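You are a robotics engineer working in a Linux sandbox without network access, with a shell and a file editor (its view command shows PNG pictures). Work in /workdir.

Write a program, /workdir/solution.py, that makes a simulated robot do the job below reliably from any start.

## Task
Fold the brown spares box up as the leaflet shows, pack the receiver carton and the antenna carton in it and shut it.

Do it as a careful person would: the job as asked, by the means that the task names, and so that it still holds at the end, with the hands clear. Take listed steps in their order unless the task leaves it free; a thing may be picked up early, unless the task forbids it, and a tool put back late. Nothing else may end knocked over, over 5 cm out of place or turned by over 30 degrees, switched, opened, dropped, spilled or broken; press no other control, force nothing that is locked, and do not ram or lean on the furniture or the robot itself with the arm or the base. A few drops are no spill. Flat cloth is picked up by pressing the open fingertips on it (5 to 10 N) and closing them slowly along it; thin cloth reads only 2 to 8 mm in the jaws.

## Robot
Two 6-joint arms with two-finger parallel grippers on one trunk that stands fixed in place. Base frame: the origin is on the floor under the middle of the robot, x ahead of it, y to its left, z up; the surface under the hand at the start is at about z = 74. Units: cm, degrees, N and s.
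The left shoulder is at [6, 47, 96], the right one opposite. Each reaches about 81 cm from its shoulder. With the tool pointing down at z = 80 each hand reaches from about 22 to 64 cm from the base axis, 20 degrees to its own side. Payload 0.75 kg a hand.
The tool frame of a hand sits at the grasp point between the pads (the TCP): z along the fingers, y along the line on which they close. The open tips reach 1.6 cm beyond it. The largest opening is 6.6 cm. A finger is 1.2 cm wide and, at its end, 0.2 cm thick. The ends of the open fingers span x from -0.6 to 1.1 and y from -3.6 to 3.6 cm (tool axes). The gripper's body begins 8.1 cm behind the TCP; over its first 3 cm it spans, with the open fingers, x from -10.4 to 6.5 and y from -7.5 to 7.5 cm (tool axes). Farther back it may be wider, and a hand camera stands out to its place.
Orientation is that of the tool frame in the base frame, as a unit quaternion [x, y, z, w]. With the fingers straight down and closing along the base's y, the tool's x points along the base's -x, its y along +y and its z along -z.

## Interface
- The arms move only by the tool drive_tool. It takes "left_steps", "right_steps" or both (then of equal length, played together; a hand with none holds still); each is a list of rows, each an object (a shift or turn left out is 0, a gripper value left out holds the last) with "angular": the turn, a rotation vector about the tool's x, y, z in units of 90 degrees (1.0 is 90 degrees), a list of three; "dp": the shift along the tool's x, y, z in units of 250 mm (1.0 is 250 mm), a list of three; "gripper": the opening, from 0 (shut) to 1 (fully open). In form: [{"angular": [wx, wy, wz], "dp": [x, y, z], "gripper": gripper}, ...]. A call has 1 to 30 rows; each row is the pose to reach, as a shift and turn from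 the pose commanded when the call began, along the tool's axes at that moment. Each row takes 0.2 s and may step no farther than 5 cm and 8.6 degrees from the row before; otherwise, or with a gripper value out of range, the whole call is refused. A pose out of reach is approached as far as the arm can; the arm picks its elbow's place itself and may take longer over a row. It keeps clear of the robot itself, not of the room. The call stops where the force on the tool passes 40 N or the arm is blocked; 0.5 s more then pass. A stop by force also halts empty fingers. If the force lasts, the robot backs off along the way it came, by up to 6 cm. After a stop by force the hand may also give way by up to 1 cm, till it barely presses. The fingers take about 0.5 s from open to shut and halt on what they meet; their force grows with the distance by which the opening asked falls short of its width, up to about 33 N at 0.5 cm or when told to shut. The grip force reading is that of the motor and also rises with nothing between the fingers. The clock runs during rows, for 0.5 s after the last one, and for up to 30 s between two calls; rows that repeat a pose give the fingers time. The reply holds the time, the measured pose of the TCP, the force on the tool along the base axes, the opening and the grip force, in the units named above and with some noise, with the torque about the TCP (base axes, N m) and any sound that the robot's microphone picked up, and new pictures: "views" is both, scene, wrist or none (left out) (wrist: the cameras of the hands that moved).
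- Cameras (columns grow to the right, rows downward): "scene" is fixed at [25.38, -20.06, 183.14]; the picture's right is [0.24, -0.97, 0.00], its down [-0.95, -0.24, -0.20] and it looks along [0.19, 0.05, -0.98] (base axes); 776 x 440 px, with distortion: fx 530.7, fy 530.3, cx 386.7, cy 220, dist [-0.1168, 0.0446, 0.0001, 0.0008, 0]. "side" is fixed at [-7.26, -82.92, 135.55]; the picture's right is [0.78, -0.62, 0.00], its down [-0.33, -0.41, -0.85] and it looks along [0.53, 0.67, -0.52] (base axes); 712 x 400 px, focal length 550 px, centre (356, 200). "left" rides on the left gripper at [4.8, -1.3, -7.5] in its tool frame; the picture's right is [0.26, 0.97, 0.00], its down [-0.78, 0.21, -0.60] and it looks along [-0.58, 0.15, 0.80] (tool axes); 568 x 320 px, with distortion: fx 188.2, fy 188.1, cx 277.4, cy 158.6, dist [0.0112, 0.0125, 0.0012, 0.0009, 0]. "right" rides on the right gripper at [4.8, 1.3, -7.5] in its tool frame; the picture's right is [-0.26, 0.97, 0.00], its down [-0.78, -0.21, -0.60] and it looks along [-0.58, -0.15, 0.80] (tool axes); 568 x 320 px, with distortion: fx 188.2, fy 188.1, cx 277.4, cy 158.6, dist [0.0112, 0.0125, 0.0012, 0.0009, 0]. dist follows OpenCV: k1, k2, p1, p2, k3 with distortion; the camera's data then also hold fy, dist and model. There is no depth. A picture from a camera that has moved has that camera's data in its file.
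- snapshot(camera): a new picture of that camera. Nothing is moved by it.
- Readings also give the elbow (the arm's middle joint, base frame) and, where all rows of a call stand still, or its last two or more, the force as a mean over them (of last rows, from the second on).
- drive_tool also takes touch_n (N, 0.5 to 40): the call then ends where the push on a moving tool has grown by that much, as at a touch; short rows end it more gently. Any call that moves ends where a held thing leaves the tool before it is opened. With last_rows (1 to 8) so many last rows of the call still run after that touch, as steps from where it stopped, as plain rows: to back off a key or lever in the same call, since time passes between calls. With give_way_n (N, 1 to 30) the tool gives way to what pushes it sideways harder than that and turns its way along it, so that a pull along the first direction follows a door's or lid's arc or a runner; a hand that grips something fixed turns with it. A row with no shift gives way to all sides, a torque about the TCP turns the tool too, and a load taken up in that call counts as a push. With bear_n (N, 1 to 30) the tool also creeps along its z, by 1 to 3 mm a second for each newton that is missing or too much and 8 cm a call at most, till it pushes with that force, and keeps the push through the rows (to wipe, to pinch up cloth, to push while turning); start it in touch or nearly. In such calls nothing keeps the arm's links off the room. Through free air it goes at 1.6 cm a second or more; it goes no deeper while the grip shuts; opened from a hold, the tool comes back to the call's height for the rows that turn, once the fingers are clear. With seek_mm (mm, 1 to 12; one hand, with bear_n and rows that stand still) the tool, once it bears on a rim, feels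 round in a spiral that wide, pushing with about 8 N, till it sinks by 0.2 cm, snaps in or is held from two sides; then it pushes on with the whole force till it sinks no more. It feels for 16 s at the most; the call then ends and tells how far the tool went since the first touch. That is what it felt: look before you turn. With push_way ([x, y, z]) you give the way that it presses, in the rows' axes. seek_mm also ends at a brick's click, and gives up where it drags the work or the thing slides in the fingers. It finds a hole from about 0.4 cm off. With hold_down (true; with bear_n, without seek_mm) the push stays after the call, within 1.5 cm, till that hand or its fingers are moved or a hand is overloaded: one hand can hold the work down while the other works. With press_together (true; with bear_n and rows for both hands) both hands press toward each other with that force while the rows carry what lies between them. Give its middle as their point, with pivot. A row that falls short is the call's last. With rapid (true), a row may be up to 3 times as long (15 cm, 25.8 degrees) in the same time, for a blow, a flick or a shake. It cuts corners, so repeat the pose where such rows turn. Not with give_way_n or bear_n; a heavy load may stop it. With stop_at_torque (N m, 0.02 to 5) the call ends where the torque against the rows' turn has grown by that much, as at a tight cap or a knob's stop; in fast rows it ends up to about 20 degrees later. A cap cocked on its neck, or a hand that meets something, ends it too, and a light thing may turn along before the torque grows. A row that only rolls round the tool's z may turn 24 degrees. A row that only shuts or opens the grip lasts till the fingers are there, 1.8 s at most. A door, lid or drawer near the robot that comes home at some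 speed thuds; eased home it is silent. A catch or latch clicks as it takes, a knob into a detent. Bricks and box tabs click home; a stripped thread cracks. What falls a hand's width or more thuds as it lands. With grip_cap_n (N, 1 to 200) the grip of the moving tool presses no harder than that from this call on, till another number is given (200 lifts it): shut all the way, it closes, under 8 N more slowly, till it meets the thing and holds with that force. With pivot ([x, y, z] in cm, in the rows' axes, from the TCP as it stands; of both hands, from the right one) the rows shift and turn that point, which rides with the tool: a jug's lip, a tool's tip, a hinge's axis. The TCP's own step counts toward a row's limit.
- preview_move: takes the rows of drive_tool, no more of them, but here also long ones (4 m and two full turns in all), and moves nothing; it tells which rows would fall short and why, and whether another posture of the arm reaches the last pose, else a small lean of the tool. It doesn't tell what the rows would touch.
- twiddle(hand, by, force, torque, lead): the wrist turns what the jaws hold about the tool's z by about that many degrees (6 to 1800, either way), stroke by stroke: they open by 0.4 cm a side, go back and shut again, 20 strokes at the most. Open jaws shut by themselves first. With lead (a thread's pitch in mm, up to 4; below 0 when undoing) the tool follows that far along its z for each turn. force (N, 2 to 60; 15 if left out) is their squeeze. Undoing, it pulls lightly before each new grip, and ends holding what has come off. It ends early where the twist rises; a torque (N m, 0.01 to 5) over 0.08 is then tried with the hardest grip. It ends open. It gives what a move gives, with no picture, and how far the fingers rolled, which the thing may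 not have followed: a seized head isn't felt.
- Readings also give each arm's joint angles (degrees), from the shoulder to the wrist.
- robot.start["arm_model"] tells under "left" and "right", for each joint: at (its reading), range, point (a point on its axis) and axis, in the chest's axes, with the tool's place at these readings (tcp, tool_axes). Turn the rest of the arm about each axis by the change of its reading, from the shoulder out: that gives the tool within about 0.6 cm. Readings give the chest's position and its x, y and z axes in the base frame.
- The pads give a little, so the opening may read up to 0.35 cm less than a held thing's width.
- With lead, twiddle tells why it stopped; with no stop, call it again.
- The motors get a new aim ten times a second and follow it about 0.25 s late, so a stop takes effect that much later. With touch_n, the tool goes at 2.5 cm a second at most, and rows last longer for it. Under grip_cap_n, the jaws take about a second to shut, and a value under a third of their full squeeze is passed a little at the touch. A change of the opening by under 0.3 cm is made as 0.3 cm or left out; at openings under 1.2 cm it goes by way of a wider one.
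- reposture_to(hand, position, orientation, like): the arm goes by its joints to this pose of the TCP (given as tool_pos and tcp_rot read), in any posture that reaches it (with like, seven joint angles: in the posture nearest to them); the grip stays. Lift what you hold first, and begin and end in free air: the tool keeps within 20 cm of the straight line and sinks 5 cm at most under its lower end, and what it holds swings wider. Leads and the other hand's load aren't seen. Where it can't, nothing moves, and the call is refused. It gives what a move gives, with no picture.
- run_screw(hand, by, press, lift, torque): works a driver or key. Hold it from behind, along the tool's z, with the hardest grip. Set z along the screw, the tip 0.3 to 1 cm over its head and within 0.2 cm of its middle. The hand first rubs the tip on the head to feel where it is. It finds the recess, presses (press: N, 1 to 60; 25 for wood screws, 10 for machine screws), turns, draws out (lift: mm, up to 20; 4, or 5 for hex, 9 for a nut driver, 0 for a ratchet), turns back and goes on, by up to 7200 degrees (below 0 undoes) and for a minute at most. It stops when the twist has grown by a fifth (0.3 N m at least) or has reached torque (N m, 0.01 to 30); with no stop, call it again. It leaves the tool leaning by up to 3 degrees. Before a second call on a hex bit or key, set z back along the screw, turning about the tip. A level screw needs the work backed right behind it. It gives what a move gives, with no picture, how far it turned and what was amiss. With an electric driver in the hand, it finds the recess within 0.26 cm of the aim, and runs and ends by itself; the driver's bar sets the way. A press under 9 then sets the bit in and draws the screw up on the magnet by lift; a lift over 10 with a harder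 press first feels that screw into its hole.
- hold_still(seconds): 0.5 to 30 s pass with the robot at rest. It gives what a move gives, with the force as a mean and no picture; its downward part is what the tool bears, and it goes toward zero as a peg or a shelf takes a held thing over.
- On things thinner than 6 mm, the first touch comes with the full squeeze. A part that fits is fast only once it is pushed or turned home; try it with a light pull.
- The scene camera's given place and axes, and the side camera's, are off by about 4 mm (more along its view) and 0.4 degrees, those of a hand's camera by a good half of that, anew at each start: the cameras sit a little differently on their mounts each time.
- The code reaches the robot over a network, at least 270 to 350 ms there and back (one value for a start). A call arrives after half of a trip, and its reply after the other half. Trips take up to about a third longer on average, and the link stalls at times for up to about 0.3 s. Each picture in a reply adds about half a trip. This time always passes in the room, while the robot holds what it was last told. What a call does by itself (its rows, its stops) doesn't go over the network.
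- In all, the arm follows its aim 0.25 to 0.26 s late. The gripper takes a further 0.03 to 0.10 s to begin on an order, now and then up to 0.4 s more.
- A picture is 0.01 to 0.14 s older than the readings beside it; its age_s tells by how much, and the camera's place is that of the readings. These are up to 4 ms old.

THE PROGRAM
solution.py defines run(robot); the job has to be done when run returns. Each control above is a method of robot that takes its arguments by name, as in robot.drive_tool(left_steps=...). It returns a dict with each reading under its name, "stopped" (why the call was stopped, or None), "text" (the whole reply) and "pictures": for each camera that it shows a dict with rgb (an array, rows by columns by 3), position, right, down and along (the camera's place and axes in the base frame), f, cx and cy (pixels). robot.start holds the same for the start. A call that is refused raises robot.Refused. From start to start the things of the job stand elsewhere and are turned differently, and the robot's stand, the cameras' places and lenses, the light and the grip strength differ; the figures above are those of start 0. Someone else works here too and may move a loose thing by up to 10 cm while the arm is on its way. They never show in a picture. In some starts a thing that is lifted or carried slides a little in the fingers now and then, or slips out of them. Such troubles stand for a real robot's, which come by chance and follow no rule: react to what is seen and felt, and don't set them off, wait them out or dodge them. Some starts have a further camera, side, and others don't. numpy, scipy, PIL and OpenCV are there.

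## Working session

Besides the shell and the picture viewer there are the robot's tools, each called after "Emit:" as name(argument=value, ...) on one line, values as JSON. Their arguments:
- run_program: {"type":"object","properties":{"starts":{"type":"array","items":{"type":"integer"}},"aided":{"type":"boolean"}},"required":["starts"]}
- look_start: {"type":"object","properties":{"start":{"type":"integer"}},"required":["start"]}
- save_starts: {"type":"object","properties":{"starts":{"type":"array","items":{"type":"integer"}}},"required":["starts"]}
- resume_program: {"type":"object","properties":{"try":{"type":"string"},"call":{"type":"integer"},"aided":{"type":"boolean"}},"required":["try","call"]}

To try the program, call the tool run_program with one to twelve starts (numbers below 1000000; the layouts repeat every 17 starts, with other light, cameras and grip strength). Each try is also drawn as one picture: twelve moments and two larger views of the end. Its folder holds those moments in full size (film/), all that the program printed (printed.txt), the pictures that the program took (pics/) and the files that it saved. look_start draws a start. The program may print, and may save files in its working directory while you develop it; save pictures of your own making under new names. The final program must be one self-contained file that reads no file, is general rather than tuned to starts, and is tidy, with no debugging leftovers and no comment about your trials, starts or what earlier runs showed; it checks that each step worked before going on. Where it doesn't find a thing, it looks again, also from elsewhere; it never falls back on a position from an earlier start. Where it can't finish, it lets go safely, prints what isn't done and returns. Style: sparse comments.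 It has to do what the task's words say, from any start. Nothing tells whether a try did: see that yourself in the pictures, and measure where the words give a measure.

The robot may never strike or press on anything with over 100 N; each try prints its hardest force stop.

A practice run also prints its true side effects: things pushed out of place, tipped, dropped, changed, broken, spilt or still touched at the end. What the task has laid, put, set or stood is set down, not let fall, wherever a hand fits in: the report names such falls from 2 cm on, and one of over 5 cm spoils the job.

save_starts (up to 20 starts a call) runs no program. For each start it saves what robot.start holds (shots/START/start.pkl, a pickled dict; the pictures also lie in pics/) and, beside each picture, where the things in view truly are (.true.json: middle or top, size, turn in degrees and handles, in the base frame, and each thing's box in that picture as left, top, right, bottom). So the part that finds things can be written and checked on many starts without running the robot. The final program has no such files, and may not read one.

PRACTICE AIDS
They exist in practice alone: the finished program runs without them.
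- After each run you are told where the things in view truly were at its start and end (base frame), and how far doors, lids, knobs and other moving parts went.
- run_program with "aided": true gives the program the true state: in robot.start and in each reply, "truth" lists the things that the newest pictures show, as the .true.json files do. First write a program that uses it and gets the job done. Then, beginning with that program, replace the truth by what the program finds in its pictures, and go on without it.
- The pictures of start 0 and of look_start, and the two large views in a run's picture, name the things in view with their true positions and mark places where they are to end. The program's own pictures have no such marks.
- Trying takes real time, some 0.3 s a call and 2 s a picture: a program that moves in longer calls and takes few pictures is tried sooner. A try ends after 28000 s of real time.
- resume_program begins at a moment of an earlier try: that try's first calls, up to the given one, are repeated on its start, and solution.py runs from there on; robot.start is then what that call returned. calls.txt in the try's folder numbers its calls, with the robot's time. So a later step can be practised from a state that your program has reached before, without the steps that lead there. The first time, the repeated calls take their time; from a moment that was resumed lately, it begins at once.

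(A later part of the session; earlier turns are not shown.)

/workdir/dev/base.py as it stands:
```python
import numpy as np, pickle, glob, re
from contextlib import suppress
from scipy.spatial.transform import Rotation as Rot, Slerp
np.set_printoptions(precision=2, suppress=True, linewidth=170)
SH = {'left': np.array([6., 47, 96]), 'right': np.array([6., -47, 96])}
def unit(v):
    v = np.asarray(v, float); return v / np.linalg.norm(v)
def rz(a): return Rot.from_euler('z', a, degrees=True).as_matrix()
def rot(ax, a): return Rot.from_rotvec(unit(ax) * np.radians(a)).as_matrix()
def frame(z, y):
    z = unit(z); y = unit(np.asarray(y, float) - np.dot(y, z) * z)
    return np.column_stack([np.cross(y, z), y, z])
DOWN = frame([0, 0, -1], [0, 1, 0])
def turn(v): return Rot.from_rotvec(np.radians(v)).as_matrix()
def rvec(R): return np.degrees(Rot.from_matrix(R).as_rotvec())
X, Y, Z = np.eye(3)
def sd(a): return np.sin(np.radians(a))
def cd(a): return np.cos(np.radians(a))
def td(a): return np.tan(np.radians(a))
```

Emit:
run_program(starts=[25,28,30,31], aided=true)

```text
start 25: the program ran to its end; ended at 1520 s after 619 calls; force stops 0; side effects: none; picture: runs/070_start25/film.png
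truly, at the start (base frame, cm): brown spares box middle [35.1, -14.1, 74.1], turned -164.0 degrees; receiver carton middle [30.6, 17.0, 74.8], turned -62.0 degrees; brown spares box inside top [35.1, -14.3, 74.3], turned -164.0 degrees; antenna carton middle [41.8, 20.4, 74.8], turned -101.0 degrees; brown spares box right side middle [24.5, -17.2, 74.1], turned to -0.0 degrees (shut 90.0, open 0.0); brown spares box inner wall middle [30.1, 3.0, 74.1], turned to -0.0 degrees (shut 90.0, open 0.0); brown spares box back wall middle [38.3, -25.2, 74.1], turned to -0.0 degrees (shut 90.0, open 0.0); brown spares box front wall middle [31.8, -3.1, 74.1], turned to -0.0 degrees (shut 90.0, open 0.0); brown spares box right back ear middle [27.7, -28.0, 74.1], turned to 0.0 degrees (shut 90.0, open 0.0); brown spares box right front ear middle [21.4, -6.4, 74.1], turned to -0.0 degrees (shut 90.0, open 0.0); brown spares box wall top middle [30.9, 0.0, 74.1], turned to -0.0 degrees (shut 90.0, open 0.0); brown spares box left side middle [45.6, -11.0, 74.1], turned to -0.0 degrees (shut 90.0, open 0.0); brown spares box left front ear middle [42.5, -0.2, 74.1], turned to -0.0 degrees (shut 90.0, open 0.0); brown spares box left back ear middle [48.8, -21.9, 74.1], turned to 0.0 degrees (shut 90.0, open 0.0); brown spares box lid middle [41.4, -35.8, 74.1], turned to 0.0 degrees (shut 90.0, open 0.0); brown spares box right lid wing middle [31.9, -38.9, 74.1], turned to 0.0 degrees (shut 90.0, open 0.0)
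truly, at the end (base frame, cm): brown spares box middle [34.8, 8.7, 74.1], turned -177.0 degrees; receiver carton middle [29.7, 52.6, 74.8], turned -2.0 degrees; brown spares box inside top [34.8, 8.6, 74.3], turned -177.0 degrees; antenna carton middle [29.5, 42.8, 74.8], turned -2.0 degrees; brown spares box wall top middle [34.3, 17.1, 79.9], turned to 88.1 degrees (shut 90.0, open 0.0); grey cell spacer middle [49.0, 38.5, 75.0], turned -90.0 degrees; brown spares box lid flap middle [36.6, -24.0, 76.8], turned to 21.0 degrees (shut 90.0, open 0.0); brown spares box right front ear middle [29.1, 16.8, 77.0], turned to 89.6 degrees (shut 90.0, open 0.0); brown spares box front wall middle [34.3, 17.4, 77.0], turned to 89.5 degrees (shut 90.0, open 0.0); brown spares box inner wall middle [34.4, 16.7, 77.1], turned to 91.2 degrees (shut 90.0, open 0.0); brown spares box left front ear middle [39.6, 17.3, 77.0], turned to 89.6 degrees (shut 90.0, open 0.0); cell holder middle [51.0, 57.0, 79.4], turned -90.0 degrees; blue pack lid middle [57.7, 38.5, 75.7], turned -90.0 degrees; brown spares box right lid wing middle [26.2, -14.6, 75.1], turned to 0.1 degrees (shut 90.0, open 0.0); brown spares box right side middle [26.6, 8.3, 77.0], turned to 89.1 degrees (shut 90.0, open 0.0); orange t-shirt middle [43.3, -77.2, 78.0], its own corners (two of the hem, then the upper outer ends) [[44.3, -65.5, 74.2], [45.2, -78.3, 74.2], [32.9, -67.1, 74.2], [50.4, -69.9, 74.1]], the middle of its top edge [40.9, -90.6, 74.5], 13% lying open
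truly, parts that move: brown spares box right side turns from 90 (shut) to 0 (open) degrees: -0 at the start, -0 to 135.5 on the way, 89.1 at the end; brown spares box inner wall turns from 90 (shut) to 0 (open) degrees: -0 at the start, -0 to 109.7 on the way, 91.2 at the end; brown spares box back wall turns from 90 (shut) to 0 (open) degrees: -0 at the start, -0.4 to 3.5 on the way, 1.6 at the end; brown spares box front wall turns from 90 (shut) to 0 (open) degrees: -0 at the start, -0.4 to 90.5 on the way, 89.5 at the end; brown spares box right back ear turns from 90 (shut) to 0 (open) degrees: 0 at the start, -2.2 to 168.6 on the way, 97.4 at the end; brown spares box right front ear turns from 90 (shut) to 0 (open) degrees: -0 at the start, -2.2 to 148.3 on the way, 89.6 at the end; brown spares box wall top turns from 90 (shut) to 0 (open) degrees: -0 at the start, -0.2 to 88.8 on the way, 88.1 at the end; brown spares box left side turns from 90 (shut) to 0 (open) degrees: -0 at the start, -0 to 134.4 on the way, 89.1 at the end
Trouble (fold the back wall up): the back wall did not rise
Trouble (fold the back wall up): the back wall did not rise
Trouble (fold the back wall up): the card slipped out of the pinch
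Trouble (fold the back wall up): the card slipped out of the pinch
Not done: fold the back wall up, fold the far wing in, fold the near wing in, fold the flap in, pack the receiver carton, pack the antenna carton, shut the lid

start 28: the program ran to its end; ended at 1785 s after 722 calls; force stops 0; side effects: none; picture: runs/070_start28/film.png
truly, at the start (base frame, cm): brown spares box middle [39.7, -22.0, 74.1], turned 168.0 degrees; receiver carton middle [33.0, 17.8, 74.8], turned 72.0 degrees; brown spares box inside top [39.7, -22.1, 74.3], turned 168.0 degrees; antenna carton middle [43.0, 18.7, 74.8], turned -116.0 degrees; brown spares box right front ear middle [31.2, -8.7, 74.1], turned to -0.0 degrees (shut 90.0, open 0.0); brown spares box right side middle [28.9, -19.7, 74.1], turned to -0.0 degrees (shut 90.0, open 0.0); brown spares box front wall middle [42.0, -10.7, 74.1], turned to -0.0 degrees (shut 90.0, open 0.0); brown spares box wall top middle [42.7, -7.5, 74.1], turned to -0.0 degrees (shut 90.0, open 0.0); brown spares box inner wall middle [43.3, -4.5, 74.1], turned to -0.0 degrees (shut 90.0, open 0.0); brown spares box right back ear middle [26.7, -30.8, 74.1], turned to 0.0 degrees (shut 90.0, open 0.0); brown spares box left front ear middle [52.7, -13.1, 74.1], turned to -0.0 degrees (shut 90.0, open 0.0); brown spares box left side middle [50.5, -24.2, 74.1], turned to -0.0 degrees (shut 90.0, open 0.0); brown spares box back wall middle [37.4, -33.2, 74.1], turned to -0.0 degrees (shut 90.0, open 0.0); box leaflet middle [66.7, -6.4, 87.3], turned -97.0 degrees; brown spares box left back ear middle [48.2, -35.2, 74.1], turned to 0.0 degrees (shut 90.0, open 0.0); grey cell spacer middle [49.0, 38.5, 75.0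], turned -90.0 degrees
truly, at the end (base frame, cm): brown spares box middle [38.7, 9.2, 74.1], turned 179.0 degrees; receiver carton middle [38.4, 6.0, 75.1], turned 180.0 degrees; brown spares box inside top [38.7, 9.1, 74.3], turned 179.0 degrees; antenna carton middle [38.6, 12.1, 75.1], turned -1.0 degrees; brown spares box wall top middle [38.9, 17.6, 79.9], turned to 89.6 degrees (shut 90.0, open 0.0); grey cell spacer middle [49.0, 38.5, 75.0], turned -90.0 degrees; brown spares box right front ear middle [33.6, 17.7, 77.0], turned to 89.6 degrees (shut 90.0, open 0.0); brown spares box front wall middle [38.9, 17.9, 77.0], turned to 89.5 degrees (shut 90.0, open 0.0); brown spares box inner wall middle [38.9, 17.2, 77.0], turned to 89.7 degrees (shut 90.0, open 0.0); brown spares box lid flap middle [38.9, 16.8, 77.4], turned to 87.3 degrees (shut 90.0, open 0.0); cell holder middle [51.0, 57.0, 79.4], turned -90.0 degrees; brown spares box left front ear middle [44.1, 17.5, 77.0], turned to 89.6 degrees (shut 90.0, open 0.0); blue pack lid middle [57.7, 38.5, 75.7], turned -90.0 degrees; brown spares box right lid wing middle [31.0, 9.0, 77.6], turned to 89.2 degrees (shut 90.0, open 0.0); brown spares box right side middle [30.6, 9.4, 77.0], turned to 89.3 degrees (shut 90.0, open 0.0); brown spares box lid middle [38.7, 8.5, 79.8], turned to 92.5 degrees (shut 90.0, open 0.0)
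truly, parts that move: brown spares box right front ear turns from 90 (shut) to 0 (open) degrees: -0 at the start, -0.3 to 150.9 on the way, 89.6 at the end; brown spares box right side turns from 90 (shut) to 0 (open) degrees: -0 at the start, -0 to 134.3 on the way, 89.3 at the end; brown spares box front wall turns from 90 (shut) to 0 (open) degrees: -0 at the start, -0.2 to 90.5 on the way, 89.5 at the end; brown spares box wall top turns from 90 (shut) to 0 (open) degrees: -0 at the start, -0.1 to 97.1 on the way, 89.6 at the end; brown spares box inner wall turns from 90 (shut) to 0 (open) degrees: -0 at the start, -0 to 106.7 on the way, 89.7 at the end; brown spares box right back ear turns from 90 (shut) to 0 (open) degrees: 0 at the start, -0.3 to 169.6 on the way, 89.5 at the end; brown spares box left front ear turns from 90 (shut) to 0 (open) degrees: -0 at the start, -6.5 to 136.1 on the way, 89.6 at the end; brown spares box left side turns from 90 (shut) to 0 (open) degrees: -0 at the start, -0 to 132.5 on the way, 89.3 at the end

start 30: the program ran to its end; ended at 1771 s after 718 calls; force stops 0; side effects: none; picture: runs/070_start30/film.png
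truly, at the start (base frame, cm): brown spares box middle [42.0, -10.6, 74.1], turned 151.0 degrees; receiver carton middle [38.2, 15.1, 74.8], turned 54.0 degrees; brown spares box inside top [41.9, -10.8, 74.3], turned 151.0 degrees; antenna carton middle [61.6, 17.6, 74.8], turned -127.0 degrees; brown spares box right front ear middle [37.7, 4.5, 74.1], turned to -0.0 degrees (shut 90.0, open 0.0); brown spares box right side middle [32.3, -5.3, 74.1], turned to -0.0 degrees (shut 90.0, open 0.0); brown spares box right back ear middle [26.9, -15.2, 74.1], turned to 0.0 degrees (shut 90.0, open 0.0); brown spares box wall top middle [49.0, 2.3, 74.1], turned to -0.0 degrees (shut 90.0, open 0.0); brown spares box inner wall middle [50.6, 5.1, 74.1], turned to -0.0 degrees (shut 90.0, open 0.0); brown spares box front wall middle [47.5, -0.5, 74.1], turned to -0.0 degrees (shut 90.0, open 0.0); brown spares box back wall middle [36.5, -20.7, 74.1], turned to -0.0 degrees (shut 90.0, open 0.0); brown spares box right lid wing middle [22.3, -25.9, 74.1], turned to -0.0 degrees (shut 90.0, open 0.0); brown spares box lid middle [31.2, -30.4, 74.1], turned to 0.0 degrees (shut 90.0, open 0.0); brown spares box left front ear middle [57.0, -6.0, 74.1], turned to -0.0 degrees (shut 90.0, open 0.0); brown spares box left back ear middle [46.3, -25.8, 74.1], turned to 0.0 degrees (shut 90.0, open 0.0); brown spares box left side middle [51.7, -15.9, 74.1], turned to -0.0 degrees (shut 90.0, open 0.0)
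truly, at the end (base frame, cm): brown spares box middle [39.2, 9.2, 74.1], turned 178.0 degrees; receiver carton middle [38.6, 5.8, 75.1], turned 177.0 degrees; brown spares box inside top [39.2, 9.0, 74.3], turned 178.0 degrees; antenna carton middle [38.5, 11.7, 75.1], turned 179.0 degrees; brown spares box wall top middle [39.5, 17.6, 79.9], turned to 90.4 degrees (shut 90.0, open 0.0); brown spares box right front ear middle [34.3, 17.8, 77.0], turned to 89.6 degrees (shut 90.0, open 0.0); brown spares box lid flap middle [37.9, -22.7, 76.1], turned to 56.6 degrees (shut 90.0, open 0.0); brown spares box front wall middle [39.5, 17.9, 77.0], turned to 89.5 degrees (shut 90.0, open 0.0); brown spares box inner wall middle [39.5, 17.2, 77.0], turned to 88.9 degrees (shut 90.0, open 0.0); brown spares box left front ear middle [44.8, 17.3, 77.0], turned to 89.6 degrees (shut 90.0, open 0.0); brown spares box right side middle [31.0, 9.6, 77.0], turned to 89.2 degrees (shut 90.0, open 0.0); brown spares box right lid wing middle [30.6, -13.3, 76.4], turned to 91.2 degrees (shut 90.0, open 0.0); grey cell spacer middle [59.0, 33.5, 75.0], turned -90.0 degrees; cell holder middle [61.0, 52.0, 79.4], turned -90.0 degrees; brown spares box lid middle [38.2, -13.3, 74.2], turned to -1.0 degrees (shut 90.0, open 0.0); brown spares box left lid wing middle [45.9, -14.0, 76.4], turned to 90.4 degrees (shut 90.0, open 0.0)
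truly, parts that move: brown spares box right front ear turns from 90 (shut) to 0 (open) degrees: -0 at the start, -4.7 to 150.1 on the way, 89.6 at the end; brown spares box right side turns from 90 (shut) to 0 (open) degrees: -0 at the start, -0 to 137 on the way, 89.2 at the end; brown spares box right back ear turns from 90 (shut) to 0 (open) degrees: 0 at the start, -4.7 to 168.9 on the way, 90.6 at the end; brown spares box wall top turns from 90 (shut) to 0 (open) degrees: -0 at the start, -0.2 to 96.6 on the way, 90.4 at the end; brown spares box inner wall turns from 90 (shut) to 0 (open) degrees: -0 at the start, -0 to 99.4 on the way, 88.9 at the end; brown spares box front wall turns from 90 (shut) to 0 (open) degrees: -0 at the start, -0.2 to 90.5 on the way, 89.5 at the end; brown spares box back wall turns from 90 (shut) to 0 (open) degrees: -0 at the start, -0.3 to 89.6 on the way, 0.7 at the end; brown spares box right lid wing turns from 90 (shut) to 0 (open) degrees: -0 at the start, -0 to 163.1 on the way, 91.2 at the end
Trouble (pack the antenna carton): the antenna carton is not in its place
Trouble (pack the antenna carton): the antenna carton is not in sight
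Trouble (pack the antenna carton): the antenna carton is not in sight
Trouble (pack the antenna carton): the antenna carton is not in its place
Not done: pack the antenna carton, shut the lid

start 31: the program ran to its end; ended at 1734 s after 715 calls; force stops 0; side effects: none; picture: runs/070_start31/film.png
truly, at the start (base frame, cm): brown spares box middle [34.6, -10.9, 74.1], turned 158.0 degrees; receiver carton middle [28.8, 16.6, 74.8], turned 61.0 degrees; brown spares box inside top [34.5, -11.0, 74.3], turned 158.0 degrees; antenna carton middle [42.7, 17.2, 74.8], turned 126.0 degrees; brown spares box back wall middle [30.2, -21.5, 74.1], turned to -0.0 degrees (shut 90.0, open 0.0); brown spares box inner wall middle [41.4, 5.7, 74.1], turned to -0.0 degrees (shut 90.0, open 0.0); brown spares box right side middle [24.4, -6.7, 74.1], turned to -0.0 degrees (shut 90.0, open 0.0); brown spares box left side middle [44.8, -15.0, 74.1], turned to -0.0 degrees (shut 90.0, open 0.0); brown spares box right back ear middle [20.2, -17.1, 74.1], turned to 0.0 degrees (shut 90.0, open 0.0); brown spares box wall top middle [40.2, 2.8, 74.1], turned to -0.0 degrees (shut 90.0, open 0.0); brown spares box front wall middle [39.0, -0.2, 74.1], turned to -0.0 degrees (shut 90.0, open 0.0); grey cell spacer middle [49.0, 33.5, 75.0], turned -90.0 degrees; brown spares box right front ear middle [28.7, 3.7, 74.1], turned to -0.0 degrees (shut 90.0, open 0.0); brown spares box left back ear middle [40.5, -25.5, 74.1], turned to 0.0 degrees (shut 90.0, open 0.0); brown spares box left front ear middle [49.0, -4.6, 74.1], turned to -0.0 degrees (shut 90.0, open 0.0); brown spares box lid middle [26.1, -31.7, 74.1], turned to -0.0 degrees (shut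 90.0, open 0.0)
truly, at the end (base frame, cm): brown spares box middle [38.4, 7.4, 74.1], turned 179.0 degrees; receiver carton middle [38.1, 4.2, 75.1], turned 179.0 degrees; brown spares box inside top [38.4, 7.2, 74.3], turned 179.0 degrees; antenna carton middle [38.0, 10.2, 75.1], turned 179.0 degrees; grey cell spacer middle [49.0, 33.5, 75.0], turned -90.0 degrees; brown spares box wall top middle [38.6, 15.7, 79.9], turned to 85.7 degrees (shut 90.0, open 0.0); cell holder middle [51.0, 52.0, 79.4], turned -90.0 degrees; brown spares box right front ear middle [33.3, 15.8, 77.0], turned to 89.6 degrees (shut 90.0, open 0.0); brown spares box front wall middle [38.6, 16.1, 77.0], turned to 89.5 degrees (shut 90.0, open 0.0); brown spares box inner wall middle [38.5, 15.3, 77.1], turned to 93.5 degrees (shut 90.0, open 0.0); brown spares box lid flap middle [38.5, 14.9, 76.9], turned to 85.8 degrees (shut 90.0, open 0.0); brown spares box left front ear middle [43.8, 15.6, 77.0], turned to 89.6 degrees (shut 90.0, open 0.0); blue pack lid middle [57.7, 33.5, 75.7], turned -90.0 degrees; lithium cell middle [48.5, 68.7, 77.9], turned 90.0 degrees; gold thumb nut middle [59.2, 45.8, 74.6], turned -90.0 degrees; brown spares box right side middle [30.2, 7.5, 77.0], turned to 89.6 degrees (shut 90.0, open 0.0)
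truly, parts that move: brown spares box back wall turns from 90 (shut) to 0 (open) degrees: -0 at the start, -0 to 90.4 on the way, 87.9 at the end; brown spares box inner wall turns from 90 (shut) to 0 (open) degrees: -0 at the start, -0 to 106.6 on the way, 93.5 at the end; brown spares box right side turns from 90 (shut) to 0 (open) degrees: -0 at the start, -0 to 134.3 on the way, 89.6 at the end; brown spares box left side turns from 90 (shut) to 0 (open) degrees: -0 at the start, -0 to 134.7 on the way, 89.6 at the end; brown spares box right back ear turns from 90 (shut) to 0 (open) degrees: 0 at the start, -0.6 to 165.9 on the way, 89.5 at the end; brown spares box wall top turns from 90 (shut) to 0 (open) degrees: -0 at the start, -0.1 to 97.8 on the way, 85.7 at the end; brown spares box front wall turns from 90 (shut) to 0 (open) degrees: -0 at the start, -0.2 to 90.5 on the way, 89.5 at the end; brown spares box right front ear turns from 90 (shut) to 0 (open) degrees: -0 at the start, -0.6 to 150.4 on the way, 89.6 at the end
```

```bash
cd /workdir; for r in runs/070*; do python3 dev/brief.py ${r#runs/} | grep -E 'torque|!!|NOTE|horn|in [0-9]|watch|####' | cut -c1-150; done
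```

```text
#### /workdir/runs/070_start25
  torque [ 0.33 -0.61]
  torque [ 0.71 -0.42]
  torque [ 0.55 -0.74]
  [382] NOTE ['heard: click, click']
  torque [ 0.56  0.11 -0.74]
!! [476] the back wall did not rise
!! [525] the back wall did not rise
  torque [ 0.55  0.38  0.39 -0.17 -0.72]
!! [568] the card slipped out of the pinch
  torque [ 0.51  0.42  0.37  0.4  -0.61]
!! [614] the card slipped out of the pinch
#### /workdir/runs/070_start28
  torque [-0.38]
  torque [ 1.    0.35 -0.88]
  torque [ 0.62 -0.71]
  [417] NOTE ['heard: click, click']
  torque [ 0.64  0.27 -0.68]
  torque [ 0.02 -0.54]
  torque [ 0.38  0.22 -0.51]
[703] watch 89 74 50 in by -24 lid=64
[706] horn [-0.23 -6.7 7.38] (38.7,9.3,179) d(-0.1,0.4,-1) bac=88 lid=72 fla=109
[708] in 6 [-0.15 -7.19 6.75] [0.24 4.35 7.03] (38.8,9.3,179) d(-0.2,0.4,-1) ENb=89 lid=80 fla=99
[711] watch 89 82 92 in by 37 fla=93
[722] watch 89 94 92 in by 109 
#### /workdir/runs/070_start30
  torque [ 0.55 -0.6 ]
  torque [-0.75]
  torque [ 0.49 -0.83]
  [416] NOTE ['heard: click, click']
  torque [ 0.61 -0.76]
  torque [ 0.01 -0.61]
  torque [-0.82]
!! [673] the antenna carton is not in its place
!! [682] the antenna carton is not in sight
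!! [691] the antenna carton is not in sight
!! [717] the antenna carton is not in its place
#### /workdir/runs/070_start31
  torque [-0.71]
  torque [ 0.79 -0.78]
  torque [ 0.58 -0.58]
  [406] NOTE ['heard: click, click']
  torque [ 0.5  -0.66]
  torque [ 0.28 -0.63]
  torque [ 0.7   0.28 -0.62]
[692] watch 89 66 50 in by -202 lid=64 fla=51
[695] horn [-0.14 -6.57 7.31] (39.0,8.9,180) d(-0.2,-0.4,0) fla=114
[697] in 6 [-0.03 -7.22 6.5 ] [-0.04 4.13 7.75] (39.0,8.9,180) d(-0.2,-0.4,0) bac=86 lid=74 fla=103
[699] in 9 [-0. -7.27 6.39] [-0.05 4.14 7.65] lid=80 fla=100
[701] in 12 [ 0.02 -7.25 6.38] [0.48 4.92 5.91] (38.6,7.8,179) d(0.2,0.7,-1) lid=94 fla=86
[704] watch 89 94 92 in by 36 
[715] watch 89 94 92 in by 58 
```

```bash
cd /workdir && wc -l dev/{base,kin,bot,vis,eyes,shade,cart,hand,aid,job}.py && cat mk.sh rs.sh
```

```text
   19 dev/base.py
   33 dev/kin.py
   98 dev/bot.py
  136 dev/vis.py
   58 dev/eyes.py
   61 dev/shade.py
   33 dev/cart.py
   52 dev/hand.py
   27 dev/aid.py
  482 dev/job.py
  999 total
#!/bin/sh
cd /workdir/dev; cat base.py kin.py bot.py vis.py eyes.py shade.py cart.py hand.py aid.py > lib.py; cat lib.py "$@" > ../solution.py
#!/bin/sh
# rs.sh RUN CALL [LAST] [extra.py] : solution resuming at the step stashed at that call
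cd /workdir; python3 - "$1" "$2" <<'PY'
import sys,glob,pickle
L=pickle.load(open(sorted(glob.glob('/workdir/runs/%s*/log.pkl'%sys.argv[1]))[0],'rb')); i=int(sys.argv[2]); last={}
for e in L[:i+1]: last.update({k:v for k,v in e[2].items() if k.startswith(('left_','right_'))})
open('/workdir/dev/state.py','w').write(f"STATE = {i}, {L[i][2]['state']!r}, {last!r}\n")
PY
echo "LAST = ${3:-None}" >> dev/state.py; ./mk.sh state.py job.py $4; python3 -c "import solution"
```

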